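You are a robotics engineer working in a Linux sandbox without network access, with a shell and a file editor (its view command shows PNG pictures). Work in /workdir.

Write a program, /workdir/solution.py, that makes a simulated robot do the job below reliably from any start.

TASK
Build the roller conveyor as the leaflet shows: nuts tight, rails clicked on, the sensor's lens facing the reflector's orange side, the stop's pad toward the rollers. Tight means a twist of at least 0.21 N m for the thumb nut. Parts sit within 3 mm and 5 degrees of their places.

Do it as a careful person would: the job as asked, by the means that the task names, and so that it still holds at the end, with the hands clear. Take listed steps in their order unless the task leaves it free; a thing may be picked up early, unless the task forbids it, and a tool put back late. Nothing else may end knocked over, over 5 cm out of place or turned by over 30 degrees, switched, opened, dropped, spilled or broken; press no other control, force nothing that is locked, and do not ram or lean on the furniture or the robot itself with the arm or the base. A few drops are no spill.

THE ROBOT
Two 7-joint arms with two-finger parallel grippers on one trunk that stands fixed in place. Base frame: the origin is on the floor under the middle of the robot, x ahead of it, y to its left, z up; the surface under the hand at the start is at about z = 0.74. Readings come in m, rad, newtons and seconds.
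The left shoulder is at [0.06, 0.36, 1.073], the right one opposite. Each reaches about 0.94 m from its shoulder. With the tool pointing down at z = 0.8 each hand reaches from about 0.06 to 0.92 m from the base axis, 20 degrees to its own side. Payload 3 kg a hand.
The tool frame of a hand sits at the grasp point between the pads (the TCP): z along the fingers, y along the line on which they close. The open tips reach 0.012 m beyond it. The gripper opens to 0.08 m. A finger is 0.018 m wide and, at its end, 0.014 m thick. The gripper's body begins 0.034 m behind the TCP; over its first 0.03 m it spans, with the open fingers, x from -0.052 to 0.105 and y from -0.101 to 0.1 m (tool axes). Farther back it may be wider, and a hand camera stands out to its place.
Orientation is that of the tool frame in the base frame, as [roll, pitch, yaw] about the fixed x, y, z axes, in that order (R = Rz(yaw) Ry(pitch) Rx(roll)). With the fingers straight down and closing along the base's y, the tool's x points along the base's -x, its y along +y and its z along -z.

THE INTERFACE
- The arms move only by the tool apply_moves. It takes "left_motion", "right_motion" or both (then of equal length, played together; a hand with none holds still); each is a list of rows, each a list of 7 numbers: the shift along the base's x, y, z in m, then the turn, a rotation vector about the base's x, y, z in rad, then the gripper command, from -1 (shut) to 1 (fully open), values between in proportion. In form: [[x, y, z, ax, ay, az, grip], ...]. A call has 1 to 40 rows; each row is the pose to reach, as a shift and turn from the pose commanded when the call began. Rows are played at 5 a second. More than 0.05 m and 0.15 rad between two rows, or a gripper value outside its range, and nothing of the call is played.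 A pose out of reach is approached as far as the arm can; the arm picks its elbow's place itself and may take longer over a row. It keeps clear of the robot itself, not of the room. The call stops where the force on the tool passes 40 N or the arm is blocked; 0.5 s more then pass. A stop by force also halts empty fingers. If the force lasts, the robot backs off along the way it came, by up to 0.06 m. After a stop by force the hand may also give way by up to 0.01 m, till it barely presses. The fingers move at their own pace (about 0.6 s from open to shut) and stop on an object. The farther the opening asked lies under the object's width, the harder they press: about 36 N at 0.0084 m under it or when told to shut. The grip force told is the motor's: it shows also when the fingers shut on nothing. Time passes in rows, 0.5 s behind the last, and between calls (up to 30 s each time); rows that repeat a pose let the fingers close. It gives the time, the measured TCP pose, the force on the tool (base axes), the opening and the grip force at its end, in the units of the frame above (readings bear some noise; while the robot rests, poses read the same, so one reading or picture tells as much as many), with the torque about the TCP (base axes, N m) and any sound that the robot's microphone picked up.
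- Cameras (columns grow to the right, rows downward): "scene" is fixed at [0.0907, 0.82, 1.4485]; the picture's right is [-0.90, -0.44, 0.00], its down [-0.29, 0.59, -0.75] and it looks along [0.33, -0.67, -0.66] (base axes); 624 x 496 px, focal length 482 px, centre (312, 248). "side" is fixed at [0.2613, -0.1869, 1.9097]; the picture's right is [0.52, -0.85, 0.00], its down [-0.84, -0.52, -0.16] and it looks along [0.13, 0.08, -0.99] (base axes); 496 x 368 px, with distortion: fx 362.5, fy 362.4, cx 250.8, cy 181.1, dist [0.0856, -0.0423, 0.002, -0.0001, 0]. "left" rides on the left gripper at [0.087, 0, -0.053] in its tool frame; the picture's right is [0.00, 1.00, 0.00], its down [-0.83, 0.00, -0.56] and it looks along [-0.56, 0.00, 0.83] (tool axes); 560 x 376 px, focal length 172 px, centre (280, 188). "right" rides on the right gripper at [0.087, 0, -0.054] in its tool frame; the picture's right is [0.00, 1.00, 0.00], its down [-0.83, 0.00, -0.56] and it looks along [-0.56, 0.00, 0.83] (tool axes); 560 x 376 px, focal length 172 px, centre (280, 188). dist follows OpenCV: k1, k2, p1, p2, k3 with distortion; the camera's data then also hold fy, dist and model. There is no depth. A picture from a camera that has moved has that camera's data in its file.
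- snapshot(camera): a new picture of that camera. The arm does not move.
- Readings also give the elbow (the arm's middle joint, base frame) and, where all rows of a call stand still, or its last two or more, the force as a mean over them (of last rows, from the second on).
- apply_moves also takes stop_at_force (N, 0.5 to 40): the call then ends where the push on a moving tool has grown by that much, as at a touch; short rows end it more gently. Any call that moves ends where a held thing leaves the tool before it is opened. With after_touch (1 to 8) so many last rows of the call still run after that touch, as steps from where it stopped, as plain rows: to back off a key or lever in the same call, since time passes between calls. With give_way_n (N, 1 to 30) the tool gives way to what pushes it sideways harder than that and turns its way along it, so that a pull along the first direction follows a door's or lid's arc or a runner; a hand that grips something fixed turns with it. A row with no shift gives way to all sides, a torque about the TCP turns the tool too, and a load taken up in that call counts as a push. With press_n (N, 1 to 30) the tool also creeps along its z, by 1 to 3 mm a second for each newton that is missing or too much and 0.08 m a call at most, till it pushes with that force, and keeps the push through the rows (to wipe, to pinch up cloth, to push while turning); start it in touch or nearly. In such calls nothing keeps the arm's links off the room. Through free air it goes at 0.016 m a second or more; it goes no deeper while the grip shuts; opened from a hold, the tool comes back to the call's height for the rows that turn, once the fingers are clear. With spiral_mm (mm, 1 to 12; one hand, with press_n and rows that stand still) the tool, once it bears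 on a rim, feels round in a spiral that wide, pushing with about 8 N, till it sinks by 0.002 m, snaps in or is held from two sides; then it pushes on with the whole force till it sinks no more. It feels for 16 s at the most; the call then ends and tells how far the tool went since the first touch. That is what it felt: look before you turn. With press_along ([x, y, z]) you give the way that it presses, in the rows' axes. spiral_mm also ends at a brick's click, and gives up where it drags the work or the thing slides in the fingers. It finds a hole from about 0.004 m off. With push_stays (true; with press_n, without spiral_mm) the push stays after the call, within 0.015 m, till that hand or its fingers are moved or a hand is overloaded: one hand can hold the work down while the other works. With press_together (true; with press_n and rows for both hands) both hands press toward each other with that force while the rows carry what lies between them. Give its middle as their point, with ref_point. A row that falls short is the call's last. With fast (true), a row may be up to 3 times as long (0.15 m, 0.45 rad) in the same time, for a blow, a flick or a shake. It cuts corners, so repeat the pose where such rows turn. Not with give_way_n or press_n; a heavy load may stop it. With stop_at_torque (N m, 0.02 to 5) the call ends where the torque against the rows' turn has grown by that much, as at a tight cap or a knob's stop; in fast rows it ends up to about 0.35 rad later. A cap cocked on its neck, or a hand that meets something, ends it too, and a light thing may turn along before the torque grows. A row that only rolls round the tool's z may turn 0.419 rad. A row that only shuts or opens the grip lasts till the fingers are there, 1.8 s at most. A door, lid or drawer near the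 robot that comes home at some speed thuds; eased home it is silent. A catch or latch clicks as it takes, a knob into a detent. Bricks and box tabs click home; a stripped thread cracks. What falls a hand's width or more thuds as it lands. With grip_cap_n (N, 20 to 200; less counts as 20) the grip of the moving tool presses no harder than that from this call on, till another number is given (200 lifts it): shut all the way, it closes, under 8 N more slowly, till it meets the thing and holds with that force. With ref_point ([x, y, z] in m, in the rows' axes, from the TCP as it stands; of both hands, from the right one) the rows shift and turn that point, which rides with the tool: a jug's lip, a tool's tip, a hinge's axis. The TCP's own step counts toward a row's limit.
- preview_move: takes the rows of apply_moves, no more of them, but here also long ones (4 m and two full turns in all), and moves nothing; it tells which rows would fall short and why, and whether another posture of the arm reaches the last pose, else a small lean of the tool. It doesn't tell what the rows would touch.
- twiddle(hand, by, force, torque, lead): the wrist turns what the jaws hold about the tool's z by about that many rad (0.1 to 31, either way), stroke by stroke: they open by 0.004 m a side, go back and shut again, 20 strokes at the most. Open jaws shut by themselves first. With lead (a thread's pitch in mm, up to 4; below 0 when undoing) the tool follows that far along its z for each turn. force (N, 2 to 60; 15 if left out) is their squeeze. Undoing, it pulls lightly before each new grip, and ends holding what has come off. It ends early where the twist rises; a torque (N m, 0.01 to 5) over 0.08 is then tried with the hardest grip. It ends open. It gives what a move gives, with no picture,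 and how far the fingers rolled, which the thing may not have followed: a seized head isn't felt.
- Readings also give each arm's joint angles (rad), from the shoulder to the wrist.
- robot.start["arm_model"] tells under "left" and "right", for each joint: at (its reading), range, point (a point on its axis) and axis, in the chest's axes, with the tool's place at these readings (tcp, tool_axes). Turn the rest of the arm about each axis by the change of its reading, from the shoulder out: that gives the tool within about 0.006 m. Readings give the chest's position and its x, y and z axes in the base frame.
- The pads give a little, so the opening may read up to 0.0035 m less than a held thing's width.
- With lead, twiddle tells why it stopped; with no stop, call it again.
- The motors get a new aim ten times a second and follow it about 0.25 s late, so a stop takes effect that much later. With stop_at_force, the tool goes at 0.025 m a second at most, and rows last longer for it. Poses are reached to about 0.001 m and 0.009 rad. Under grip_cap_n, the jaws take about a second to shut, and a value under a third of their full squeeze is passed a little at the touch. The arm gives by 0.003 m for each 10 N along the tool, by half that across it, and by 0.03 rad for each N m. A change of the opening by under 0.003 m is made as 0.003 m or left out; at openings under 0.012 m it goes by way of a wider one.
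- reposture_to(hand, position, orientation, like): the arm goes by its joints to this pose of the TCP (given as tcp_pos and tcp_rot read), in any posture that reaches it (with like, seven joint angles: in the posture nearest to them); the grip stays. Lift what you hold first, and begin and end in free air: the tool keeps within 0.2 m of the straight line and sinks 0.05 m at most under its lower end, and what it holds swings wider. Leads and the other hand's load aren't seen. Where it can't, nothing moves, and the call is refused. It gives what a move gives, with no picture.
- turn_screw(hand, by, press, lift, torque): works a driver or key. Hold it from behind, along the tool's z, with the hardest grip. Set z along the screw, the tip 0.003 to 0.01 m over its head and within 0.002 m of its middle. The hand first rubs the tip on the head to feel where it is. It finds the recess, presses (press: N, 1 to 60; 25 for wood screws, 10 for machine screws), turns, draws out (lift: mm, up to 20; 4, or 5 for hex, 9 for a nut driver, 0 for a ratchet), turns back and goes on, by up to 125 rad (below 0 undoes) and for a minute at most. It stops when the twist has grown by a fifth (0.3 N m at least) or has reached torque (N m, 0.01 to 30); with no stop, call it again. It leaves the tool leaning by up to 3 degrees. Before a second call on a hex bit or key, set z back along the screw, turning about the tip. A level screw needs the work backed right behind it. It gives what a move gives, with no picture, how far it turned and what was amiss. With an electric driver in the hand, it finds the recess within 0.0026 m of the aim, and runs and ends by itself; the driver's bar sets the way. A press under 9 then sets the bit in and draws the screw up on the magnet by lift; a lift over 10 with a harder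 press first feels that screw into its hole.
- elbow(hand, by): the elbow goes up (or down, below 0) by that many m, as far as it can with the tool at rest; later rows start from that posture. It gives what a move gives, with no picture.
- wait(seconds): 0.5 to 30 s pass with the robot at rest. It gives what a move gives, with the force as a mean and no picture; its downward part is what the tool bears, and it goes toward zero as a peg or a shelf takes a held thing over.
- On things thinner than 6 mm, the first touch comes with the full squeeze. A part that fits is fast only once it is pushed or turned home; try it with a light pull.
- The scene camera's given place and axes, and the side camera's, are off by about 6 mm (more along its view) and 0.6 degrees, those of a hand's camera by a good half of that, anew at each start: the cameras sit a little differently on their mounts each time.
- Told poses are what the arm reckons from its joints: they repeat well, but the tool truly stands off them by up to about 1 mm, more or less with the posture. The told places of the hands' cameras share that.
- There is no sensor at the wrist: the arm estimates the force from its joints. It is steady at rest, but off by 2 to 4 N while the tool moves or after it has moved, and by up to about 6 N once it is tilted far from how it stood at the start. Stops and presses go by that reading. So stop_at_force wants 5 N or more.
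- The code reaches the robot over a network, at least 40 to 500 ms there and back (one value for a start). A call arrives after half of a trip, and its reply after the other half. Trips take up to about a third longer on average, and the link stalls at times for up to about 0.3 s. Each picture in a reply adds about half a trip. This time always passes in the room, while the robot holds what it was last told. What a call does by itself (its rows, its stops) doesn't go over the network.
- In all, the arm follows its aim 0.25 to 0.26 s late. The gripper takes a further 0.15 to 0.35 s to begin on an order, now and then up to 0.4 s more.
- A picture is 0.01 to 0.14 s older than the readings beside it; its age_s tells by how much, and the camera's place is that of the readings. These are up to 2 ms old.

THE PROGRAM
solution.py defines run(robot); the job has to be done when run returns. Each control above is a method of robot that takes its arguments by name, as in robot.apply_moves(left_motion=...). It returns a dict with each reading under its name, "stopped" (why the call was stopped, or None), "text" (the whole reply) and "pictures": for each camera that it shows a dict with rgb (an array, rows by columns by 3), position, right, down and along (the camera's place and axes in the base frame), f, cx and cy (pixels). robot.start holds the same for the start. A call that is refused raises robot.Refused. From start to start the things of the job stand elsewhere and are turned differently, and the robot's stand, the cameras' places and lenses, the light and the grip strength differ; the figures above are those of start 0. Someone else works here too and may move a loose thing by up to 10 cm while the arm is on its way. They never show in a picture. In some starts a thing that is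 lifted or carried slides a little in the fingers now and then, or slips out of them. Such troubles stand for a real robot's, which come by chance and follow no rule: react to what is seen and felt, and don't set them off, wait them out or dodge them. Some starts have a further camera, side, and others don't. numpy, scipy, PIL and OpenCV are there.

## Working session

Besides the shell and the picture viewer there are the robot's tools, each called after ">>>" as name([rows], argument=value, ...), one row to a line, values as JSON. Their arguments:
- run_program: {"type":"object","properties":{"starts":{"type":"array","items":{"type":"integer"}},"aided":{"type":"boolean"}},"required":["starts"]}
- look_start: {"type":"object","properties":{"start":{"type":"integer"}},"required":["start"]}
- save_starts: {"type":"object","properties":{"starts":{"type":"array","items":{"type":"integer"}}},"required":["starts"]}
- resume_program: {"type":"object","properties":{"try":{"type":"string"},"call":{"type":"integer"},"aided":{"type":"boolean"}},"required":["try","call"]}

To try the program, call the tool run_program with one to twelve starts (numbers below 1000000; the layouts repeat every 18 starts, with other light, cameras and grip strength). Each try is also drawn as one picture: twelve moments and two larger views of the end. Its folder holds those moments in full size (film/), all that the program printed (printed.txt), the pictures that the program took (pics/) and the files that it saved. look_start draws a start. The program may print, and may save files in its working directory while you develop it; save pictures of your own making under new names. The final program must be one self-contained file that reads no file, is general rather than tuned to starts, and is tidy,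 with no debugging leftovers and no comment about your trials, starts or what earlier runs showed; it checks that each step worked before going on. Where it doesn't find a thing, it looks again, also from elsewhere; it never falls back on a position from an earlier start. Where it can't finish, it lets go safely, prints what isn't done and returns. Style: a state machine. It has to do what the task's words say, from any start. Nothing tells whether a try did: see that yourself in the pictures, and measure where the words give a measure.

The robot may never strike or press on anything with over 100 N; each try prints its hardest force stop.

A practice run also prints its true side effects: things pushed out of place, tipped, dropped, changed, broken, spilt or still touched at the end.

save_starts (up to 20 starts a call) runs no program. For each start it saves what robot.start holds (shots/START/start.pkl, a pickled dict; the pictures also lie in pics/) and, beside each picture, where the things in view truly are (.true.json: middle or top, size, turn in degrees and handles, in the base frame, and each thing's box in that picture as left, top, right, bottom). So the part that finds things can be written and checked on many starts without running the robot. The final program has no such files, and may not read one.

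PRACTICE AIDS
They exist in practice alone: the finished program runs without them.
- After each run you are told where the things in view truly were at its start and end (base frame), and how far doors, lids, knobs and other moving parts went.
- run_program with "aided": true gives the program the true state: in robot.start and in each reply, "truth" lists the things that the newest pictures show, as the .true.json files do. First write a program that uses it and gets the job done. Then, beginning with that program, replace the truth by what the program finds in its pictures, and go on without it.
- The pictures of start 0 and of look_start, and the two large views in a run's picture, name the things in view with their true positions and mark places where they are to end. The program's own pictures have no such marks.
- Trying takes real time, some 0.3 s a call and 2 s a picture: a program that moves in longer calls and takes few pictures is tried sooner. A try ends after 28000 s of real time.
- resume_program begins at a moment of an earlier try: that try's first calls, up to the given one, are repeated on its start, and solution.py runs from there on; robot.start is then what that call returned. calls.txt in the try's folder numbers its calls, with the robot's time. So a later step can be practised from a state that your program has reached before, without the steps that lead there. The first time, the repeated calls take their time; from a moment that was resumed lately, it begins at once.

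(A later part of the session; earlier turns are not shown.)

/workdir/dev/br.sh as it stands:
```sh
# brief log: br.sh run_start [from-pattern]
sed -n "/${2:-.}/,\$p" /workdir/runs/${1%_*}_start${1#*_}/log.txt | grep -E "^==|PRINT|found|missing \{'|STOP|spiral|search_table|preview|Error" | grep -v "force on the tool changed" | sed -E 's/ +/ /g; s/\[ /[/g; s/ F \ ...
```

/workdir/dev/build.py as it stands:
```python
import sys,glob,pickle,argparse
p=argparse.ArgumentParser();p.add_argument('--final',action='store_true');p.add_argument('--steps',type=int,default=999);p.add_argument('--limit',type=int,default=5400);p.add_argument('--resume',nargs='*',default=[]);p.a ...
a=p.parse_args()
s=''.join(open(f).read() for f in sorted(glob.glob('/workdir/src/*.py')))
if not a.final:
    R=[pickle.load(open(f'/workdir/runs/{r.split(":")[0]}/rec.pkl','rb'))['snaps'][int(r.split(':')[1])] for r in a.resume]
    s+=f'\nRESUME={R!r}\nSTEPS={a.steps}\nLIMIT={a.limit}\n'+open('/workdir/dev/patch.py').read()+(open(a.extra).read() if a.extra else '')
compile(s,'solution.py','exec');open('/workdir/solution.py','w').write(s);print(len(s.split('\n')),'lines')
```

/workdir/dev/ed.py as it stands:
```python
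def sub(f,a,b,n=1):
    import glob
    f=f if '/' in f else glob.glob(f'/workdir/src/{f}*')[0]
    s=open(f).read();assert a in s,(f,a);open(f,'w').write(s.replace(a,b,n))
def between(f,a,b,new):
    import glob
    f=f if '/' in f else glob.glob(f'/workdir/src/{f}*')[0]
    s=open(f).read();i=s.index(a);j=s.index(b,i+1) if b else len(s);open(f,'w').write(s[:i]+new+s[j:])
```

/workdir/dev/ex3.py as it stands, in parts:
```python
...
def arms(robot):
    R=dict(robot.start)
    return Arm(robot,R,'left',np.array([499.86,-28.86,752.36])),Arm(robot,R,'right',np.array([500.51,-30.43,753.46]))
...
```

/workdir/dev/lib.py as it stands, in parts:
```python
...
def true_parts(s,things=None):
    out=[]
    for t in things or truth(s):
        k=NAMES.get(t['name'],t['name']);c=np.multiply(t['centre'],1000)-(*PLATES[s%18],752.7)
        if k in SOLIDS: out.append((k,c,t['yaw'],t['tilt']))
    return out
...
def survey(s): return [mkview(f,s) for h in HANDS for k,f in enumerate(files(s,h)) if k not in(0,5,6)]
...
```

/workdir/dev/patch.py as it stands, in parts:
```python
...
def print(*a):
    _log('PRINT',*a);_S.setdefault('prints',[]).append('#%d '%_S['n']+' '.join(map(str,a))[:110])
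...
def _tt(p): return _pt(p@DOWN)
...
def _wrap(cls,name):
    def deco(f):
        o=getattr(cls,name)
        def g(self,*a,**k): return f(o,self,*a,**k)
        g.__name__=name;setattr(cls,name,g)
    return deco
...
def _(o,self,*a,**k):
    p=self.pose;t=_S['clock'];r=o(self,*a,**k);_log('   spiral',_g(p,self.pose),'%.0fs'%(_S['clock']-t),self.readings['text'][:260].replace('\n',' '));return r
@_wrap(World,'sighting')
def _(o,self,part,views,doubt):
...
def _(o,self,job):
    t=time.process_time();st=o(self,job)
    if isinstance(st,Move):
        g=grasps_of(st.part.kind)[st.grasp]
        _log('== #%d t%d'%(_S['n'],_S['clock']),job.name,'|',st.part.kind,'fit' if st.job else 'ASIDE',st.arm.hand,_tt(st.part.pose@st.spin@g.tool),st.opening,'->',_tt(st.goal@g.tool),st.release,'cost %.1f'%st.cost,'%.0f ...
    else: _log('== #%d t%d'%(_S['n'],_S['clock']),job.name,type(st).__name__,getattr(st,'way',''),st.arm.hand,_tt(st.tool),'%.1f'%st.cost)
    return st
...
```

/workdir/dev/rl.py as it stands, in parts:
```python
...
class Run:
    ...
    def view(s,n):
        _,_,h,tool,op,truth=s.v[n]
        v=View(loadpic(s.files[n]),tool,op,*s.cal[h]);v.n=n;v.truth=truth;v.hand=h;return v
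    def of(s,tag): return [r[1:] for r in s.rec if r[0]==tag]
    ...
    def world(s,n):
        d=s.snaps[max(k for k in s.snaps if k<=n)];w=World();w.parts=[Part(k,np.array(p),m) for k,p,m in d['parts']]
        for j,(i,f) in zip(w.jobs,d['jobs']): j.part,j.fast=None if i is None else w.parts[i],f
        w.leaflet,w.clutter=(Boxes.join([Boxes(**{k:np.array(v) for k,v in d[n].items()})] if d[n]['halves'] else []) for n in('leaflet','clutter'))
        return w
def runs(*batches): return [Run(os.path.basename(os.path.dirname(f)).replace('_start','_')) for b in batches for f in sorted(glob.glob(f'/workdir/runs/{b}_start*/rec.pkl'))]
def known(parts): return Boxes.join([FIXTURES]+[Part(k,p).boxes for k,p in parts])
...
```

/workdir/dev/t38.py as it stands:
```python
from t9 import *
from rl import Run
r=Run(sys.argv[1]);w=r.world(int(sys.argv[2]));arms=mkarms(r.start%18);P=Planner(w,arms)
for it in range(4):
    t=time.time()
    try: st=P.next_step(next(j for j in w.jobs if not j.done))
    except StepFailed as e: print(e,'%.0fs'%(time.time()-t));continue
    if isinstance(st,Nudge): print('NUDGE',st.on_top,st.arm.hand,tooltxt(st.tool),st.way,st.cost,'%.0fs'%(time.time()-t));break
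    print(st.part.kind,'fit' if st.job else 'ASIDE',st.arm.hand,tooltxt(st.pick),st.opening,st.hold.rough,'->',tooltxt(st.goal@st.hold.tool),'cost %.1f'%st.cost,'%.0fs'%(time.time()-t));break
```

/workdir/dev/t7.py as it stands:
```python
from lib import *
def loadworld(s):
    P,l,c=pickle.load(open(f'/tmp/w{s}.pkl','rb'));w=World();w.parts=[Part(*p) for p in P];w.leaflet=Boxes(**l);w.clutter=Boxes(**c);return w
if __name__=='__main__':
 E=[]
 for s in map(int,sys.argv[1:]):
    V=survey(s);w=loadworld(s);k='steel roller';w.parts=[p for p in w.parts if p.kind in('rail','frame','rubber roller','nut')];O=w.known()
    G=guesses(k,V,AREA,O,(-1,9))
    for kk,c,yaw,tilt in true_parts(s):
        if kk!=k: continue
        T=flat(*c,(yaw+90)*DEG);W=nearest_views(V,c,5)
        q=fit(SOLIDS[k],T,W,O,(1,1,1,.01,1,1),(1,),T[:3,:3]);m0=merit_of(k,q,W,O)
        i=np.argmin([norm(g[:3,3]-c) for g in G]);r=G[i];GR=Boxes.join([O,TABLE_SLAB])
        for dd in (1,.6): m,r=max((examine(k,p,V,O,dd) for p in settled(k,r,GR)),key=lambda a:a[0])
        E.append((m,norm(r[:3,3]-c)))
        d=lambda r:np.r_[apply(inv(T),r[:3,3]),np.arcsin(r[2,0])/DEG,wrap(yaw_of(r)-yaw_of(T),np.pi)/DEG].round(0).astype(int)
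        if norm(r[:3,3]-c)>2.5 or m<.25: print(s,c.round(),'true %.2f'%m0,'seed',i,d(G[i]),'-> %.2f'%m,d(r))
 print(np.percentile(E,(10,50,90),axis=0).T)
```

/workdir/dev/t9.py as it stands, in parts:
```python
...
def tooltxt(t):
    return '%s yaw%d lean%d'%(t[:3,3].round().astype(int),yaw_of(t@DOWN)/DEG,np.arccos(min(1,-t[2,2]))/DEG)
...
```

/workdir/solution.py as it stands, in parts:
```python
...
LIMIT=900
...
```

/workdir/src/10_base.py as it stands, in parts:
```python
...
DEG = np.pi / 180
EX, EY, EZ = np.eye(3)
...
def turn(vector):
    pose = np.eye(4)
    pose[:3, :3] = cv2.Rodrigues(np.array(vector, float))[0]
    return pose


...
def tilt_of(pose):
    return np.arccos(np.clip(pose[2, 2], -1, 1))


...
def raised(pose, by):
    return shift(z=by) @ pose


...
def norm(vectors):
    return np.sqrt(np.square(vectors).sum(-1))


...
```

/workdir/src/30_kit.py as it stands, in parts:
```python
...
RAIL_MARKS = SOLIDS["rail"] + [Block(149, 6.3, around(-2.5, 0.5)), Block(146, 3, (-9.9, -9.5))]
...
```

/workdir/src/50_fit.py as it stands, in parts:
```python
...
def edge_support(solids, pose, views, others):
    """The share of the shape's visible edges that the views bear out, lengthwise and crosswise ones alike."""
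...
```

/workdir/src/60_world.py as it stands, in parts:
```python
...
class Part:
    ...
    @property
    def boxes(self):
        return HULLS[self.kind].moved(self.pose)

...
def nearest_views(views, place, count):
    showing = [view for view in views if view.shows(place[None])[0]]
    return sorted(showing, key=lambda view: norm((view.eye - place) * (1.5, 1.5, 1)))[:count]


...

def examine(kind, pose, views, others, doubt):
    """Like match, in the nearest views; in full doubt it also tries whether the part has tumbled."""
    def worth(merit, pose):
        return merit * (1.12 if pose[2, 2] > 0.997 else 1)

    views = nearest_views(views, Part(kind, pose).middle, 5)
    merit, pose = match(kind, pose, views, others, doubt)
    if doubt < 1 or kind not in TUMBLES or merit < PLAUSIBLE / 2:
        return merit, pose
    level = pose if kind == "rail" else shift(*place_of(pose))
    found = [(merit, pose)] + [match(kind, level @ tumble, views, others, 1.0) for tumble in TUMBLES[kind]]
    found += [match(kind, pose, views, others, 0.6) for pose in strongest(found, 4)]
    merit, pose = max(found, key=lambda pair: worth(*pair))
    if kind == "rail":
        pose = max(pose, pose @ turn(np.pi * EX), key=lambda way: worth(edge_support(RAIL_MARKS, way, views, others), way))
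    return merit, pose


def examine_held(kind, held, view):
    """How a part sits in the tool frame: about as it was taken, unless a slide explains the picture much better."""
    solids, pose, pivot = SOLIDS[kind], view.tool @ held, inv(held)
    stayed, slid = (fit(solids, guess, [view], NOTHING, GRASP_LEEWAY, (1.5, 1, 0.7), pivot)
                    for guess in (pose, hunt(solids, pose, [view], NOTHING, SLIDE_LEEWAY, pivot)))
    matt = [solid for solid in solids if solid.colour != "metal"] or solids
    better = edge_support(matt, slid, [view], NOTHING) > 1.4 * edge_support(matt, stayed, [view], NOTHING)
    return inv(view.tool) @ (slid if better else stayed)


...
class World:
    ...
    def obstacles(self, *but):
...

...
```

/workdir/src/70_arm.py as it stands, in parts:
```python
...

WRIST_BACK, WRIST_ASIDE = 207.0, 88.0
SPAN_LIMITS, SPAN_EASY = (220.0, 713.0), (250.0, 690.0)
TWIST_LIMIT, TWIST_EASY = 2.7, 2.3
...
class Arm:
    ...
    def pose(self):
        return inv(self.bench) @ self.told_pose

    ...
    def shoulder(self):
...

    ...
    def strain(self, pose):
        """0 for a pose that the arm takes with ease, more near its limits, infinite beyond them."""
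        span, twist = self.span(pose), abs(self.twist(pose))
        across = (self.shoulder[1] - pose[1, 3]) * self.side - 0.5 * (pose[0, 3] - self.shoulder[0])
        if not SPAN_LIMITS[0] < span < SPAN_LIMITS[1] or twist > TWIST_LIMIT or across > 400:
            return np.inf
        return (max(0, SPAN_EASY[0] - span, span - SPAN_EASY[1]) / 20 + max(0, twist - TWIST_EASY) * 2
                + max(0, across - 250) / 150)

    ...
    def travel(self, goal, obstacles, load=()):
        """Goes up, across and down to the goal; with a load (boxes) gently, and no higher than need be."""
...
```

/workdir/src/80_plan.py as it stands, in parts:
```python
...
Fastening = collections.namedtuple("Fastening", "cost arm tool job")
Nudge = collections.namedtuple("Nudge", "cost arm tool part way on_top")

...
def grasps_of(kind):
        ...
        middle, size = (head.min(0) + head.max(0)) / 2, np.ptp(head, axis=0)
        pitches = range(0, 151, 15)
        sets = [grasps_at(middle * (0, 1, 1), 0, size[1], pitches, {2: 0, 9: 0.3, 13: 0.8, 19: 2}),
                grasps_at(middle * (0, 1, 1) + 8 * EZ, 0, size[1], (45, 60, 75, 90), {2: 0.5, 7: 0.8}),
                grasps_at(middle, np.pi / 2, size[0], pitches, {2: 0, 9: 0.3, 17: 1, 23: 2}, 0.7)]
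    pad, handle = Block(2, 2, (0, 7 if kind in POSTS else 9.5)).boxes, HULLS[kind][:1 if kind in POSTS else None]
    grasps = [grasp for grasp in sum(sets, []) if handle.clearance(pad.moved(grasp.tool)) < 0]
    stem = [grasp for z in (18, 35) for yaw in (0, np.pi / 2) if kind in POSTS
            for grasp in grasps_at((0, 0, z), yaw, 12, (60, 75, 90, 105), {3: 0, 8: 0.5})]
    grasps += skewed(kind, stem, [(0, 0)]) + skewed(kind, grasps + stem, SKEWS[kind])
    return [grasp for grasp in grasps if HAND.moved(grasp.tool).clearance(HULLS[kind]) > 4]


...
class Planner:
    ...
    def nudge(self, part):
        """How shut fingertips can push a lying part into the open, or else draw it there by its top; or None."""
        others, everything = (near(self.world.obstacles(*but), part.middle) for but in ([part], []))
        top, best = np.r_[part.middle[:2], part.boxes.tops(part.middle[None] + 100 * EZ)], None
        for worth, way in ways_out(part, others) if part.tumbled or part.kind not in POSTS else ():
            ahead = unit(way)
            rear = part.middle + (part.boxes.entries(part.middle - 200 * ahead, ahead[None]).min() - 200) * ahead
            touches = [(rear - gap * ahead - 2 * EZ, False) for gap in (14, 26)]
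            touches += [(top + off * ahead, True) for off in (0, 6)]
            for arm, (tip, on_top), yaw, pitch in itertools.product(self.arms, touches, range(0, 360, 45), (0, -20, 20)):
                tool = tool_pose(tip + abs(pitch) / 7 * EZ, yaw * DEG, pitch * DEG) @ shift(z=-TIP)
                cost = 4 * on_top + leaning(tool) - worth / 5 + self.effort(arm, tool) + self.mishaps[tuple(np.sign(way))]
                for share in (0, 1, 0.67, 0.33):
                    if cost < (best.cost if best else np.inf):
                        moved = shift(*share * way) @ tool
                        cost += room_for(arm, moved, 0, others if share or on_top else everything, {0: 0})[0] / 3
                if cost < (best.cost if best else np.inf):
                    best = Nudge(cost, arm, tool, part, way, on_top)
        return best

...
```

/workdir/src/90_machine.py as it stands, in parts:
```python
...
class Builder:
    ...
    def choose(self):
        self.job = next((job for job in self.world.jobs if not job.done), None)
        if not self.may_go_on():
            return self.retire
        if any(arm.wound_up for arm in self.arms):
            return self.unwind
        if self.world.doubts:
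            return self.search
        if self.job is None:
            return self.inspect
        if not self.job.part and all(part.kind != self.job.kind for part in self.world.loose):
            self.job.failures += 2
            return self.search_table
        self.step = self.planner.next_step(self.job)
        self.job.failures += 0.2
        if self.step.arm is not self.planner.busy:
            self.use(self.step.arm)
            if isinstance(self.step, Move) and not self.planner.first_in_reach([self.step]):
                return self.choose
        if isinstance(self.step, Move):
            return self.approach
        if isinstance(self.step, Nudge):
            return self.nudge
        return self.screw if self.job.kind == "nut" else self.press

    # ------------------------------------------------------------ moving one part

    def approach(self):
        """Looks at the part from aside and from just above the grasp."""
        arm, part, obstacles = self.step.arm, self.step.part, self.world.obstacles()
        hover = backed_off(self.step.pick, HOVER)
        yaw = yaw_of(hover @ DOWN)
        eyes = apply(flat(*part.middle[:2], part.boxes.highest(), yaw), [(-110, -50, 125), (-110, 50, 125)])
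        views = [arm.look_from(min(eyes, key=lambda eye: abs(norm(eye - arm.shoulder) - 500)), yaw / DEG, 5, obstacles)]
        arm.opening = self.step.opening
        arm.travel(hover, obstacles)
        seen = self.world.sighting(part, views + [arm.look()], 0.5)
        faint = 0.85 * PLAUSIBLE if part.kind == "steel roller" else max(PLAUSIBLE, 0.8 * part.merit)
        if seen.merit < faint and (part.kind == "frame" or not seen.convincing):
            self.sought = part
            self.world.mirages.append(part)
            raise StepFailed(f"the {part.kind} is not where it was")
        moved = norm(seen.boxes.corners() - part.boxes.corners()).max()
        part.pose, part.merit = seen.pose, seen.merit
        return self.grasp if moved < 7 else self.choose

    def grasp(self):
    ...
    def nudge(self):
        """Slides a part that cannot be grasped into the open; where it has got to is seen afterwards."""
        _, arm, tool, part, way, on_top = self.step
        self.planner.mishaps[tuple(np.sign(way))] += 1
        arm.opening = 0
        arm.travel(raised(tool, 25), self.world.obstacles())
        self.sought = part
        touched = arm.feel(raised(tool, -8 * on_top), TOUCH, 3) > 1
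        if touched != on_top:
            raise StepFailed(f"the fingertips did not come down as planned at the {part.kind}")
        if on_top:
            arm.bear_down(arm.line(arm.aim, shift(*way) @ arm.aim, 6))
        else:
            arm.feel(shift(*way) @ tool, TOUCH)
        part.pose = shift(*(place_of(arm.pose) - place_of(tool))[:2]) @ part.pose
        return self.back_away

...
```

>>> resume_program(try="024_start24", call=472, aided=true)

```text
start 24: the program ran to its end; ended at 1539 s after 141 calls; force stops 0; side effects: none; picture: runs/026_start24/film.png
truly, at the start (base frame, m): side frame middle [0.48, 0.401, 0.766], turned 180.0 degrees; side frame middle [0.479, 0.528, 0.766], turned 13.0 degrees; steel roller middle [0.359, 0.212, 0.75], turned 0.0 degrees; steel roller middle [0.409, -0.071, 0.75], turned -130.0 degrees; steel roller middle [0.565, 0.206, 0.763], turned 169.0 degrees; steel roller middle [0.724, -0.047, 0.75], turned 44.0 degrees; rubber roller middle [0.485, -0.043, 0.763], turned 3.0 degrees; steel roller middle [0.536, 0.089, 0.763], turned 62.0 degrees; rubber roller middle [0.541, -0.186, 0.756], turned -66.0 degrees; steel roller middle [0.65, -0.168, 0.76], turned 0.0 degrees; light sensor middle [0.336, -0.228, 0.782], turned 160.0 degrees; reflector middle [0.605, -0.088, 0.782], turned 149.0 degrees; end stop middle [0.402, -0.169, 0.781], turned 27.0 degrees; thumb nut middle [0.317, 0.029, 0.749], turned -3.0 degrees; guide rail middle [0.476, -0.283, 0.749], turned 0.0 degrees; thumb nut middle [0.419, 0.017, 0.749], turned 24.0 degrees
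truly, at the end (base frame, m): side frame middle [0.623, 0.12, 0.779], turned 90.0 degrees; side frame middle [0.478, 0.12, 0.779], turned -90.0 degrees; steel roller middle [0.55, 0.242, 0.788], turned 90.0 degrees; steel roller middle [0.549, 0.137, 0.788], turned -90.0 degrees; steel roller middle [0.551, 0.208, 0.788], turned -90.0 degrees; steel roller middle [0.55, -0.003, 0.788], turned 90.0 degrees; rubber roller middle [0.549, 0.102, 0.788], turned -90.0 degrees; steel roller middle [0.55, 0.172, 0.788], turned -90.0 degrees; rubber roller middle [0.55, 0.033, 0.788], turned -90.0 degrees; steel roller middle [0.55, 0.067, 0.788], turned 90.0 degrees; light sensor middle [0.492, 0.292, 0.795], turned -90.0 degrees; reflector middle [0.61, 0.292, 0.795], turned -90.0 degrees; end stop middle [0.55, -0.048, 0.788], turned -90.0 degrees; thumb nut middle [0.461, 0.12, 0.765], turned -52.0 degrees; guide rail middle [0.595, 0.12, 0.807], turned -90.0 degrees; thumb nut middle [0.639, 0.12, 0.765], turned -10.0 degrees
calls 613 pics 37 sim 1538.5 real 456 cpu 46 3 fails #613 The conveyor is built.
```

```bash
cd /workdir; grep -v "^\.\." runs/026_start24/log.txt | sed -E 's/ +/ /g' | cut -c1-200 | head -32; sh dev/br.sh 026_24 | tail
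```

```text
PRINT choose: no way found for the reflector
 > recover #472
== #472 t0 reflector Nudge [120. 0. 0.] right [ 10.7 -215.3 10.7] y90.0 t0.0 -4.6
 #474 STOP stopped in row 8 (right hand): the force on the tool changed by as much as was asked; the heard None F [0.6, -1.1, 1.7] [ 11.3 -215.6 22.2] y90.0 t0.1
 feel #474 left 11.5 err [ 0.7 -0.3 11.5 0.1 -0.1 0. ] F [0.6, -1.1, 1.7] w0.0
PRINT nudge: the fingertips did not come down as planned at the reflector
 > recover #474
 feel #475 left 0.4 err [ 0. 0.1 -0.4 0.1 -0.1 -0.1] F [1.4, -0.1, -0.6] w0.0
 > search #475
 sight reflector [477, 479, 481] m0.11 [ 123.5 -237.4 -6.9] y130.4 t95.9 d [ 4.2 -15.2 -2.2 14.1 -13.3 -9.2] terr[ 53.2 -11.3 -11.5] yaw-91.0 tilt90
 found reflector m0.39 [ 72.3 -215.6 0.2] y157.5 t90.0 terr[ 0.3 0.3 -0.1] yaw-91.0 tilt90
 missing {} 28s
== #481 t1253 reflector Nudge [168. 0. 0.] right [ -36.8 -214.2 10.2] y90.0 t0.0 -3.1
 feel #483 left 0.2 err [ 0.5 0.3 0.2 0.1 -0.2 0. ] F [0.2, -1.4, 0.9] w0.0
 feel #485 left -0.4 err [ 0.4 -0.3 -0.3 0.1 -0.1 0. ] F [1.5, 1.0, 1.3] w0.0
 feel #486 left -0.1 err [ 0.1 -0.5 0.1 0.1 -0.1 0. ] F [1.4, -0.1, -0.4] w0.0
 > search #486
 sight reflector [488, 490, 492] m0.40 [ 228.8 -217.2 -5.6] y177.8 t90.6 d [-11.9 -1.3 -5.8 -19.5 -0.3 0.7] terr[ 0.8 1.1 -0.3] yaw-90.0 tilt90
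 missing {} 0s
== #493 t1310 reflector | reflector ASIDE right [ 155.1 -217. 4.9] y179.1 t30.7 47 -> [-186.3 -130. 66.8] y0.0 t60.0 45 cost 9.0 2s
 sight reflector [496, 498] m0.48 [ 229.1 -216.5 -6.8] y175.7 t88.3 d [ 0.4 0.7 -1.2 2.4 2.3 0.3] terr[1.1 1.6 0.1] yaw-90.0 tilt90
 feel #500 left 0.0 err [ 0. -0.1 0. 0. 0.1 0.3] F [1.4, 0.7, 1.2] w47.0
 grip w33.5 g 27.7
 align #504 held d [ 0.6 1.3 -0.7 -0.2 0.5 0.3] drift [ 0.4 -0.2 0.7 0.1 0. -0.1] prior terr[-0.2 -2.4 -0.4] yaw94.0 tilt2 post terr[-1.1 -1.1 -1.3] 
 #506 STOP stopped in row 3 (right hand): the arm was blocked (arm near the robot's body); the comman heard None F [2.3, -1.2, 0.2] [-185.7 -131.4 84.9] y0.2 t60.2
 feel #506 left 21.1 err [ 0. -0.3 21.1 0. 0.3 0.3] F [2.3, -1.2, 0.2] w33.5
 #507 STOP stopped in row 3 (right hand): the arm was blocked (arm near the robot's body); the comman heard None F [1.9, 0.2, 0.3] [-186.2 -133.9 78.5] y0.1 t60.7
 spiral [-0.5 -2.5 -6.4 0.4 -0.5 0.1] 4s clock: 1344.1 left_tcp_pos: [0.3488, 0.5013, 1.0354] left_tcp_rot: [3.14, 0.0, -3.131] left_ft_force: [-1.1, 0.8, 0.4] left_mean force: [-1.24, 0.71, 0.06] lef
PRINT set_down: the reflector does not go into its place
 > recover #507
 > put_down #507
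 #508 STOP stopped in row 1 (right hand): the arm was blocked (arm near the robot's body); the comman heard None F [1.9, 0.2, -0.1] [-186.1 -133.9 78.5] y0.1 t60.8
 #506 STOP stopped in row 3 (right hand): the arm was blocked (arm near the robot's body); the comman heard None [-185 -131 84] y0.2 t6
 #507 STOP stopped in row 3 (right hand): the arm was blocked (arm near the robot's body); the comman heard None [-186 -133 78] y0.1 t6
 spiral [-0.5 -2.5 -6.4 0.4 -0.5 0.1] 4s clock: 1344 left_tcp_pos: [0.3488, 0.5013, 1.0354] left_tcp_rot: [3.14, 0.0, -3.131] left_ft_f
PRINT set_down: the reflector does not go into its place
 #508 STOP stopped in row 1 (right hand): the arm was blocked (arm near the robot's body); the comman heard None [-186 -133 78] y0.1 t6
#516 reflector fit left [-174 -136 73] y178 t0.7 47 -> [60 172 80] y-0.0 t0.0 45 cost 1.5 0s
#542 sensor ASIDE right [-210 -345 54] y70 t15 37 -> [60 -396 56] y90 t15 35 cost 1.1 2s
#557 sensor fit left [60 -393 59] y-90 t30 37 -> [-64 172 74] y0.0 t30 35 cost 4.0 0s
#582 stop fit right [-143 -289 51] y-153 t0.4 67 -> [-0. -172 57] y90 t0.0 65 cost 0.8 1s
PRINT The conveyor is built.
```

```bash
cd /workdir/dev && cat > e.py <<'E'
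from ed import *
sub('80','''Nudge = collections.namedtuple("Nudge", "cost arm tool part way on_top")''','''Nudge = collections.namedtuple("Nudge", "cost arm part pick way on_top opening", defaults=[0])''')
sub('80','Nudge(cost, arm, tool, part, way, on_top)','Nudge(cost, arm, part, tool, way, on_top)')
between('90','''        if isinstance(self.step, Move):
            return self.approach''','''
    # ------------------------------------------------------------ moving one''','''        if isinstance(self.step, Fastening):
            return self.screw if self.job.kind == "nut" else self.press
        return self.approach
''')
sub('90','''        return self.grasp if moved < 7 else self.choose
''','''        if moved > 7:
            return self.choose
        return self.grasp if isinstance(self.step, Move) else self.nudge
''')
sub('90','''        _, arm, tool, part, way, on_top = self.step
        self.planner.mishaps[tuple(np.sign(way))] += 1
        arm.opening = 0
        arm.travel(raised(tool, 25), self.world.obstacles())
''','''        _, arm, part, tool, way, on_top, _ = self.step
        self.planner.mishaps[tuple(np.sign(way))] += 1
''')
sub('70','''        if not SPAN_LIMITS[0] < span < SPAN_LIMITS[1] or twist > TWIST_LIMIT or across > 400:''','''        before_trunk = pose[0, 3] - WRIST_BACK * pose[0, 2] - self.shoulder[0]
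        if not SPAN_LIMITS[0] < span < SPAN_LIMITS[1] or twist > TWIST_LIMIT or across > 400 or before_trunk < 165:''')
sub('/workdir/dev/patch.py',"_tt(st.tool),'%.1f'%st.cost","_tt(st.tool if isinstance(st,Fastening) else st.pick),'%.1f'%st.cost")
sub('/workdir/dev/patch.py',"self.readings['text'][:260].replace('\\n',' ')","self.readings['stopped']")
sub('/workdir/dev/t38.py',"tooltxt(st.tool)","tooltxt(st.pick)")
E
python3 e.py; cat all.sh; sed -n 1,60p t9.py; timeout 570 sh all.sh t9.py 2>&1 | cut -c1-260
```

```text
f=$1; shift
python3 $f 0 1 2 3 4 5 6 7 8 >/tmp/o1 2>&1 & python3 $f 9 10 11 12 13 14 15 16 17 >/tmp/o2 2>&1; wait; cat /tmp/o1 /tmp/o2
from t7 import *
class FakeRobot:
    class Refused(Exception): pass
    def preview_move(self,**k): return {'text':'every row is in reach'}
def mkarms(s):
    d=pickle.load(open(f'/workdir/shots/{s}/start.pkl','rb'));cal=pickle.load(open('/workdir/dev/cal.pkl','rb'))
    arms=[Arm(FakeRobot(),d,set(),h) for h in HANDS]
    for a in arms: a.bench,a.mount=cal[s,a.hand];a.told_aim=a.bench@a.resting_pose
    return arms
def tooltxt(t):
    return '%s yaw%d lean%d'%(t[:3,3].round().astype(int),yaw_of(t@DOWN)/DEG,np.arccos(min(1,-t[2,2]))/DEG)
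if __name__=='__main__':
  V='-v' in sys.argv
  for s in map(int,[a for a in sys.argv[1:] if a!='-v']):
    w=loadworld(s);arms=mkarms(s);P=Planner(w,arms);out=[];t0=time.time()
    for it in range(45):
        job=next((j for j in w.jobs if not j.done),None)
        if not job: break
        if job.kind=='rail' and job.part: job.fast=True;continue
        t=time.time()
        try: st=P.next_step(job)
        except StepFailed as e:
            out.append('FAIL '+str(e));
            if job.part: job.fast=True
            else:
                p=next(p for p in w.loose if p.kind==job.kind);w.forget(p);w.add(Part(job.kind,job.seat))
            continue
        P.busy=st.arm
        if isinstance(st,Fastening):
            job.fast=True;out.append('%sS%.1f'%(st.arm.hand[0].upper(),st.cost))
            if V: print(job.name,'screw',st.arm.hand,tooltxt(st.tool),'%.1f'%st.cost)
        else:
            g=grasps_of(st.part.kind)[st.grasp]
            if V: print(job.name,'|',st.part.kind,'fit' if st.job else 'ASIDE',st.arm.hand,tooltxt(st.part.pose@st.spin@g.tool),st.opening,'->',tooltxt(st.goal@g.tool),st.release,'cost %.1f'%st.cost,'%.1fs'%(time.time()-t))
            out.append('%s%s%s%.1f'%(st.arm.hand[0].upper(),'' if st.job else '*ASIDE*',st.part.kind[:3],st.cost))
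            w.forget(st.part);w.add(Part(st.part.kind,st.job.seat if st.job else st.goal))
            st.arm.told_aim=st.arm.bench@raised(st.goal@g.tool,40)
    print(s,'%.0fs'%(time.time()-t0),*out)
0 45s L*ASIDE*ste1.0 R*ASIDE*ste1.0 R*ASIDE*ste0.5 Lfra0.6 Lfra0.2 Lnut0.1 LS0.0 Lnut0.2 LS1.4 Rrub2.6 Rrub2.8 Rste0.2 Rste0.6 Rste0.6 Rste1.1 Rste1.5 Lste1.3 Rrai0.8 Rrai1.7 Rref0.9 L*ASIDE*sen1.5 Lsen9.9 FAIL no way found for the stop
1 39s R*ASIDE*rub2.1 L*ASIDE*rub1.1 L*ASIDE*ste0.5 R*ASIDE*ste0.8 L*ASIDE*ste3.6 R*ASIDE*ref0.6 Lfra0.6 Lfra0.1 Lnut0.1 LS0.0 Lnut0.3 L*ASIDE*sen0.1 LS0.1 Lrub0.3 Rrub0.8 Rste0.2 Rste0.5 Rste1.0 Lste1.7 Lste1.2 Rste2.6 Rrai0.6 Rrai0.6 Rref1.1 Lsen1.3 Rsto0.7
2 48s L*ASIDE*ste1.0 L*ASIDE*ste2.6 Lfra0.2 Lfra0.1 Lnut0.1 LS0.0 Lnut0.3 LS0.2 Rrub0.9 Rrub1.4 Rste0.2 Rste0.5 Rste0.6 Lste2.0 Lste1.2 Lste1.6 Rrai1.2 Rrai0.6 Lref1.8 Lsen1.1 Rsto0.7
3 29s R*ASIDE*rub1.0 L*ASIDE*ste0.9 L*ASIDE*ste0.8 Lfra0.2 Lfra0.2 Lnut2.3 LS0.6 Lnut3.0 LS0.8 Rrub0.7 Rrub0.4 Lste0.7 Lste0.6 Lste0.6 Rste1.9 Rste1.1 Rste3.5 Rrai1.7 Rrai0.6 Lref1.3 Lsen1.0 Lsto0.7
4 34s L*ASIDE*rub1.0 R*ASIDE*ste1.0 R*ASIDE*ste0.9 L*ASIDE*ste1.0 Lfra0.0 Lfra0.8 Rnut0.6 RS0.0 Rnut2.1 RS0.0 Rrub0.2 Lrub0.8 Lste0.3 Rste1.1 Rste1.2 Rste2.1 Rste2.1 Rste3.0 Rrai0.5 Rrai0.6 Lref1.3 Lsen0.9 Rsto0.6
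5 37s R*ASIDE*rub0.9 L*ASIDE*ste1.5 Lfra0.1 Lfra0.6 Lnut0.1 LS0.0 Lnut0.4 L*ASIDE*ref0.3 LS0.2 Rrub0.7 Rrub0.4 Rste0.6 Rste0.4 Rste0.7 Rste1.6 Lste1.7 Rste5.9 Rrai0.6 Rrai3.7 Lref1.4 Lsen0.8 Lsto0.2
6 50s R*ASIDE*rub0.9 L*ASIDE*ste1.5 R*ASIDE*ste1.0 Lfra0.6 Lfra0.1 Lnut0.1 LS0.0 Lnut0.0 LS0.0 Rrub0.8 Rrub2.1 Lste0.8 Lste0.6 Lste0.9 Rste1.7 Rste1.1 Rste2.1 Rrai0.5 Rrai0.6 Lref1.5 R*ASIDE*sen1.1 Lsen4.4 Rsto0.7
7 61s R*ASIDE*rub2.2 L*ASIDE*ste0.9 L*ASIDE*ste2.6 Lfra0.1 Lfra0.7 Rnut0.6 RS0.1 Lnut3.1 LS1.5 Lrub0.5 Rrub0.8 Lste0.7 Lste0.5 Rste1.2 Rste2.1 Rste4.1 Rste3.9 Rrai0.4 Rrai0.7 Lref1.5 Lsen1.7 Lsto0.2
8 59s R*ASIDE*ste0.9 Lfra0.5 Lfra0.8 Lnut0.1 LS0.0 Lnut0.0 LS0.0 Rrub0.6 Rrub2.7 Lste1.4 Lste2.0 Rste1.4 Rste1.3 Lste3.4 Lste5.7 Rrai1.4 Rrai1.4 Lref1.2 Lsen1.3 Lsto0.1
9 47s L*ASIDE*ste1.0 Lfra0.1 Lfra0.3 Lnut0.1 LS0.2 Lnut1.1 L*ASIDE*sen0.1 LS0.0 Lrub2.9 Rrub3.3 Lste0.8 Lste1.0 Rste1.2 Rste3.0 Rste3.2 Lste4.2 Rrai0.8 Rrai0.3 Lref1.3 Lsen0.7 Lsto0.9
10 44s R*ASIDE*rub1.1 L*ASIDE*ste1.1 L*ASIDE*ste0.4 Lfra2.4 Lfra0.3 Lnut0.1 LS0.0 Lnut0.8 L*ASIDE*sto0.3 LS0.0 Rrub0.9 Rrub0.3 Lste0.6 Lste0.5 Lste0.5 Lste1.7 Lste3.1 Rste3.2 Rrai0.3 Rrai1.0 Lref1.4 Lsen0.8 Lsto0.8
11 32s R*ASIDE*rub2.4 R*ASIDE*rub0.5 L*ASIDE*ste1.6 Lfra0.4 Lfra0.2 Rnut0.9 RS2.5 Rnut1.6 RS0.2 Rrub0.4 Rrub0.3 Rste0.3 Lste1.0 Rste1.7 Rste2.1 Rste2.9 Rste3.8 Rrai0.6 Rrai0.6 Lref1.6 Lsen0.7 Rsto0.9
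12 46s R*ASIDE*ste1.0 R*ASIDE*ste0.6 R*ASIDE*ste0.5 Lfra1.4 Lfra0.1 Lnut0.1 LS0.0 Lnut0.4 L*ASIDE*ref0.1 LS0.2 Rrub0.6 Rrub0.3 Rste0.5 Rste0.5 Rste0.9 Rste1.2 Rste1.9 Lste3.4 Rrai1.6 Rrai1.6 Lref1.5 Lsen1.0 Rsto0.7
13 35s L*ASIDE*ste1.5 R*ASIDE*ste1.8 Lfra0.6 Lfra0.8 Lnut0.1 LS0.0 Lnut0.0 L*ASIDE*sto0.1 LS0.2 Lrub1.6 Rrub3.7 Rste0.3 Rste0.6 Rste0.6 Rste1.6 Lste1.7 Rste3.3 Rrai0.3 Rrai0.6 Rref6.9 Lsen4.6 Lsto0.7
14 32s L*ASIDE*sto0.7 R*ASIDE*ste1.0 R*ASIDE*ste0.5 R*ASIDE*ste0.5 Lfra0.7 Lfra0.1 Lnut0.3 LS0.5 Lnut0.0 LS0.0 Rrub1.0 Rrub4.3 Rste0.3 Rste0.5 Rste0.5 Rste2.1 Rste2.8 Rste3.3 Rrai0.5 Rrai3.6 Rref2.1 Rsen0.7 Lsto1.5
15 66s L*ASIDE*ste0.9 L*ASIDE*ste0.5 Lfra0.0 Lfra0.1 Lnut0.4 L*ASIDE*ref0.4 LS0.0 Lnut0.0 LS0.0 Rrub0.6 Rrub0.9 Lste0.8 Lste0.5 Lste0.6 Rste1.7 Rste2.7 Rste3.3 Rrai1.0 R*ASIDE*rai4.1 R*ASIDE*rai6.1 Rrai2.7 Lref1.4 Lsen0.9 Lsto0.7
16 72s L*ASIDE*rub2.0 L*ASIDE*ste0.9 R*ASIDE*ste1.0 R*ASIDE*ste1.7 Lfra2.3 Lfra0.1 Lnut0.1 LS0.0 Lnut0.0 LS0.0 Lrub0.4 Lrub2.8 Lste0.9 Rste1.5 Rste1.4 Rste2.7 Rste2.7 Rste3.5 Rrai0.6 Rrai1.3 Lref1.3 Lsen0.7 Lsto0.6
17 65s R*ASIDE*ste1.7 L*ASIDE*ste0.9 R*ASIDE*ste1.3 Lfra0.6 Lfra0.1 Lnut0.1 LS0.0 Lnut0.0 LS0.0 Rrub1.4 Rrub2.8 Rste0.7 Rste0.8 Rste0.7 Rste1.1 Lste1.6 Rste4.4 Rrai0.6 R*ASIDE*rai4.0 R*ASIDE*rai6.1 Rrai2.7 Rref2.0 Lsen4.4 Rsto0.6
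```

```bash
cd /workdir/dev && sh br.sh 020_18 | tail -12; python3 t9.py 0 -v | tail -5 | cut -c1-200; python3 t9.py 15 -v | grep rail | cut -c1-200
```

```text
 found steel roller m0.27 [1.8 121 34] y0.0 t0.2 terr[1.8 -0.7 -1. ] yaw-89 tilt90
PRINT choose: no way found for the rubber roller in slot 2
 missing {'steel roller': 1} 12s
 > search_table #684
 found steel roller m0.21 [203 63 -2.7] y95 t0.1 terr[203 10 -38 ] yaw-90 tilt120
PRINT search_table: the right arm falls short
PRINT choose: no way found for the rubber roller in slot 2
PRINT choose: no way found for the rubber roller in slot 2
PRINT choose: no way found for the rubber roller in slot 2
PRINT choose: no way found for the rubber roller in slot 2
PRINT choose: no way found for the rubber roller in slot 2
PRINT Not done: rubber roller in slot 2, steel roller in slot 3, steel roller in slot 1
near rail | rail fit right [  -3 -369    2] yaw3 lean0 17 -> [-45   0  60] yaw90 lean0 24 cost 1.7 0.4s
reflector | reflector fit right [ 140 -155   57] yaw-30 lean0 27 -> [ 60 172  69] yaw89 lean0 25 cost 0.9 0.1s
sensor | sensor ASIDE left [-213  -44   13] yaw-155 lean9 37 -> [ -4 320   9] yaw0 lean0 35 cost 1.5 1.5s
sensor | sensor fit left [  7 320   6] yaw180 lean30 37 -> [-54 172  79] yaw0 lean59 35 cost 9.9 0.2s
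0 41s L*ASIDE*ste1.0 R*ASIDE*ste1.0 R*ASIDE*ste0.5 Lfra0.6 Lfra0.2 Lnut0.1 LS0.0 Lnut0.2 LS1.4 Rrub2.6 Rrub2.8 Rste0.2 Rste0.6 Rste0.6 Rste1.1 Rste1.5 Lste1.3 Rrai0.8 Rrai1.7 Rref0.9 L*ASIDE*sen1.5 Ls
far rail | rail fit right [  37 -439    4] yaw179 lean10 26 -> [45 -1 62] yaw89 lean10 24 cost 1.0 1.1s
near rail | rail ASIDE right [-101 -399    4] yaw1 lean3 26 -> [-210 -126  146] yaw0 lean44 24 cost 4.1 5.4s
near rail | rail ASIDE right [-210 -116  144] yaw0 lean45 33 -> [-210 -124  144] yaw0 lean44 31 cost 6.1 22.5s
near rail | rail fit right [-180 -116  144] yaw0 lean45 26 -> [-45   0  60] yaw90 lean0 24 cost 2.7 0.2s
```

```bash
cd /workdir/dev && sh br.sh 020_18 | grep -E "^#.*(stop|sensor)"; cat t7.py | head -20; cat > d.py <<'E'
from t9 import *
from rl import *
def flip(p,V,w):
    V=nearest_views(V,p.middle,5);o=w.known(p);up=p.pose if p.pose[2,2]>0 else p.pose@turn(np.pi*EX)
    return 't%.0f %.2f'%(tilt_of(p.pose)/DEG,edge_support(RAIL_MARKS,up,V,o)/edge_support(RAIL_MARKS,up@turn(np.pi*EX),V,o))
for s in range(18):
    w=loadworld(s);V=survey(s)
    print(s,*[flip(p,V,w) for p in w.parts if p.kind=='rail'],[t[3] for t in true_parts(s) if t[0]=='rail'],[(p.kind,round(tilt_of(p.pose)/DEG)) for p in w.parts if p.tumbled],end=' || ')
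print()
for r in runs('018','019','020','022'):
    for st,kind,p0,ns,doubt,pose,m,parts in r.of('sight'):
        if kind=='rail' and st in('approach','search'):
            w=r.world(ns[0]);w.parts=[Part(*p) for p in parts];print(r.name,ns[0],flip(Part(kind,pose),[r.view(n) for n in ns],w),end=' | ')
E
python3 d.py
```

```text
#460 sensor fit right [-223 -49 6.5] y25 t53 37 -> [-55 172 80 ] y0.0 t45 35 cost 9.5 1s
#462 sensor fit left [-222 -48 7.9] y25 t38 37 -> [-53 172 78] y0.0 t60 35 cost 10 1s
#479 stop ASIDE left [-176 35 14] y-1.8 t44 30 -> [-30 328 25] y-90 t45 33 cost 7.6 1s
#493 stop ASIDE left [-181 36 18 ] y-1.8 t44 35 -> [-30 324 30] y-90 t45 33 cost 8.0 1s
#509 stop fit left [-30 343 18] y90 t57 35 -> [1. -169 56] y180 t30 33 cost 7.9 0s
from lib import *
def loadworld(s):
    P,l,c=pickle.load(open(f'/tmp/w{s}.pkl','rb'));w=World();w.parts=[Part(*p) for p in P];w.leaflet=Boxes(**l);w.clutter=Boxes(**c);return w
if __name__=='__main__':
 E=[]
 for s in map(int,sys.argv[1:]):
    V=survey(s);w=loadworld(s);k='steel roller';w.parts=[p for p in w.parts if p.kind in('rail','frame','rubber roller','nut')];O=w.known()
    G=guesses(k,V,AREA,O,(-1,9))
    for kk,c,yaw,tilt in true_parts(s):
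        if kk!=k: continue
        T=flat(*c,(yaw+90)*DEG);W=nearest_views(V,c,5)
        q=fit(SOLIDS[k],T,W,O,(1,1,1,.01,1,1),(1,),T[:3,:3]);m0=merit_of(k,q,W,O)
        i=np.argmin([norm(g[:3,3]-c) for g in G]);r=G[i];GR=Boxes.join([O,TABLE_SLAB])
        for dd in (1,.6): m,r=max((examine(k,p,V,O,dd) for p in settled(k,r,GR)),key=lambda a:a[0])
        E.append((m,norm(r[:3,3]-c)))
        d=lambda r:np.r_[apply(inv(T),r[:3,3]),np.arcsin(r[2,0])/DEG,wrap(yaw_of(r)-yaw_of(T),np.pi)/DEG].round(0).astype(int)
        if norm(r[:3,3]-c)>2.5 or m<.25: print(s,c.round(),'true %.2f'%m0,'seed',i,d(G[i]),'-> %.2f'%m,d(r))
 print(np.percentile(E,(10,50,90),axis=0).T)
0 t0 2.10 t0 1.02 [0] [('sensor', 99), ('stop', 180)] || 1 t0 1.71 t1 1.10 [0] [] || 2 t1 1.59 t1 1.47 [0] [] || 3 t1 1.14 t0 1.16 [0] [] || 4 t2 0.93 t0 1.97 [0] [] || 5 t0 1.54 t0 1.38 [0] [] || 6 t3 1.05 t1 1.71 [0] [] || 7 t0 1.65 t1 1.35 [0] [] || 8 t1 1.38 t4 1.46 [0] [] || 9 t0 2.02 t1 1.27 [0] [] || 10 t2 1.41 t0 1.17 [0] [] || 11 t0 0.89 t1 1.32 [0] [] || 12 t2 1.67 t3 1.45 [0] [] || 13 t0 1.77 t3 1.08 [0] [] || 14 t2 1.54 t0 1.23 [0] [] || 15 t0 1.89 t177 0.88 [0] [('rail', 177)] || 16 t2 1.38 t0 1.66 [0] [] || 17 t179 0.82 t1 1.27 [0] [('rail', 179)] || 
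018_0 342 t0 1.26 | 018_0 361 t0 1.29 | 018_1 330 t0 1.55 | 018_1 407 t0 1.37 | 018_1 426 t1 1.35 | 018_1 435 t0 0.94 | 018_1 456 t1 1.18 | 018_1 465 t2 1.53 | 018_1 530 t2 1.05 | 018_1 535 t2 1.09 | 018_1 544 t3 1.62 | 018_1 609 t3 1.04 | 018_7 348 t0 1.26 | 018_7 367 t1 1.22 | 019_2 229 t1 1.26 | 019_2 239 t2 0.73 | 019_2 246 t2 1.66 | 019_2 265 t6 1.92 | 019_2 275 t3 0.94 | 019_2 283 t94 0.68 | 019_2 309 t0 1.50 | 020_18 211 t0 1.37 | 020_18 342 t0 1.50 | 020_18 342 t0 0.94 | 020_18 348 t0 1.24 | 020_18 348 t0 0.95 | 020_18 391 t1 1.10 | 020_18 396 t1 0.99 | 020_18 415 t1 1.15 | 020_20 395 t1 1.42 | 020_20 414 t0 1.46 | 020_22 340 t0 2.34 | 020_22 370 t0 2.21 | 020_22 389 t2 2.28 | 020_23 355 t1 2.43 | 020_23 362 t1 1.15 | 020_23 381 t1 1.15 | 020_23 390 t1 1.24 | 020_23 397 t1 1.16 | 022_19 403 t1 1.35 | 022_19 422 t1 1.62 | 022_24 389 t1 1.95 | 022_24 408 t4 1.28 | 022_25 354 t1 1.41 | 022_25 373 t1 1.58 | 022_26 306 t1 1.79 | 022_26 327 t2 1.38 | 022_27 302 t0 1.41 | 022_27 452 t1 0.88 | 022_27 471 t1 1.04 | 022_28 328 t0 1.99 | 022_28 347 t1 1.35 | 
```

```bash
cd /workdir/dev && cat > e.py <<'E'
from ed import *
between('70','        before_trunk = ','    def boxes(self','''        before_trunk = pose[0, 3] - WRIST_END * pose[0, 2] - self.shoulder[0]
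        if not SPAN_LIMITS[0] < span < SPAN_LIMITS[1] or twist > TWIST_LIMIT or across > 400 or before_trunk < 58:
            return np.inf
        return (max(0, SPAN_EASY[0] - span, span - SPAN_EASY[1]) / 20 + max(0, twist - TWIST_EASY) * 2
                + max(0, across - 250) / 150 + max(0, 90 - before_trunk) / 15)

''')
sub('70','WRIST_BACK, WRIST_ASIDE = 207.0, 88.0','WRIST_BACK, WRIST_END, WRIST_ASIDE = 207.0, 290.0, 88.0')
sub('80','12, (60, 75, 90, 105), {3','12, range(60, 151, 15), {3')
between('60','    merit, pose = max(found, key=lambda pair: worth(*pair))','def examine_held','''    merit, pose = max(found, key=lambda pair: pair[0] * (1.12 if pair[1][2, 2] > 0.997 else 1))
    return merit, right_way_up(pose, views, others, 1.5 ** pose[2, 2]) if kind == "rail" else pose


''')
sub('60','''    def worth(merit, pose):
        return merit * (1.12 if pose[2, 2] > 0.997 else 1)

''','')
sub('60','''def examine(kind''','''def right_way_up(pose, views, others, odds):
    """A rail's pose, rolled over if its groove shows on the other side by more than the odds."""
    rolled = pose @ turn(np.pi * EX)
    own, other = (edge_support(RAIL_MARKS, way, views, others) for way in (pose, rolled))
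    return rolled if other > odds * own else pose


def examine(kind''')
E
python3 e.py; python3 t9.py 0 -v | tail -6 | cut -c1-200
cat > /tmp/g2.py <<'E'

@_wrap(Builder,'take_stock')
def _(o,self):
    global LIMIT
    r=o(self)
    if norm(self.arms[0].bench[:2,3]-(600,20))<10:
        self.world.jobs=[j for j in self.world.jobs if j.kind in('frame','rail')];LIMIT=2400
        for p in self.world.parts:
            if p.kind=='rail': p.pose=p.pose@turn(np.pi*EX)
    return r
E
python3 build.py --extra /tmp/g2.py
```

```text
reflector | reflector fit right [ 140 -155   57] yaw-30 lean0 27 -> [ 60 172  69] yaw89 lean0 25 cost 0.9 0.1s
sensor | sensor ASIDE left [-213  -44   13] yaw-155 lean9 37 -> [ -4 320   9] yaw0 lean0 35 cost 1.5 2.2s
sensor | sensor fit left [  7 320   6] yaw180 lean30 37 -> [-54 172  79] yaw0 lean59 35 cost 9.9 0.3s
stop | stop ASIDE left [-176   35   22] yaw-1 lean29 35 -> [-31 320  25] yaw0 lean60 33 cost 8.8 1.9s
stop | stop fit left [-58 320  18] yaw180 lean59 35 -> [   4 -169   63] yaw180 lean30 33 cost 9.0 0.1s
0 44s L*ASIDE*ste1.0 R*ASIDE*ste1.0 R*ASIDE*ste0.5 Lfra0.6 Lfra0.2 Lnut0.1 LS0.0 Lnut0.2 LS1.4 Rrub2.6 Rrub2.8 Rste0.2 Rste0.6 Rste0.6 Rste1.1 Rste1.5 Lste1.3 Rrai0.8 Rrai1.7 Rref0.9 L*ASIDE*sen1.5 Ls
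2494 lines
```

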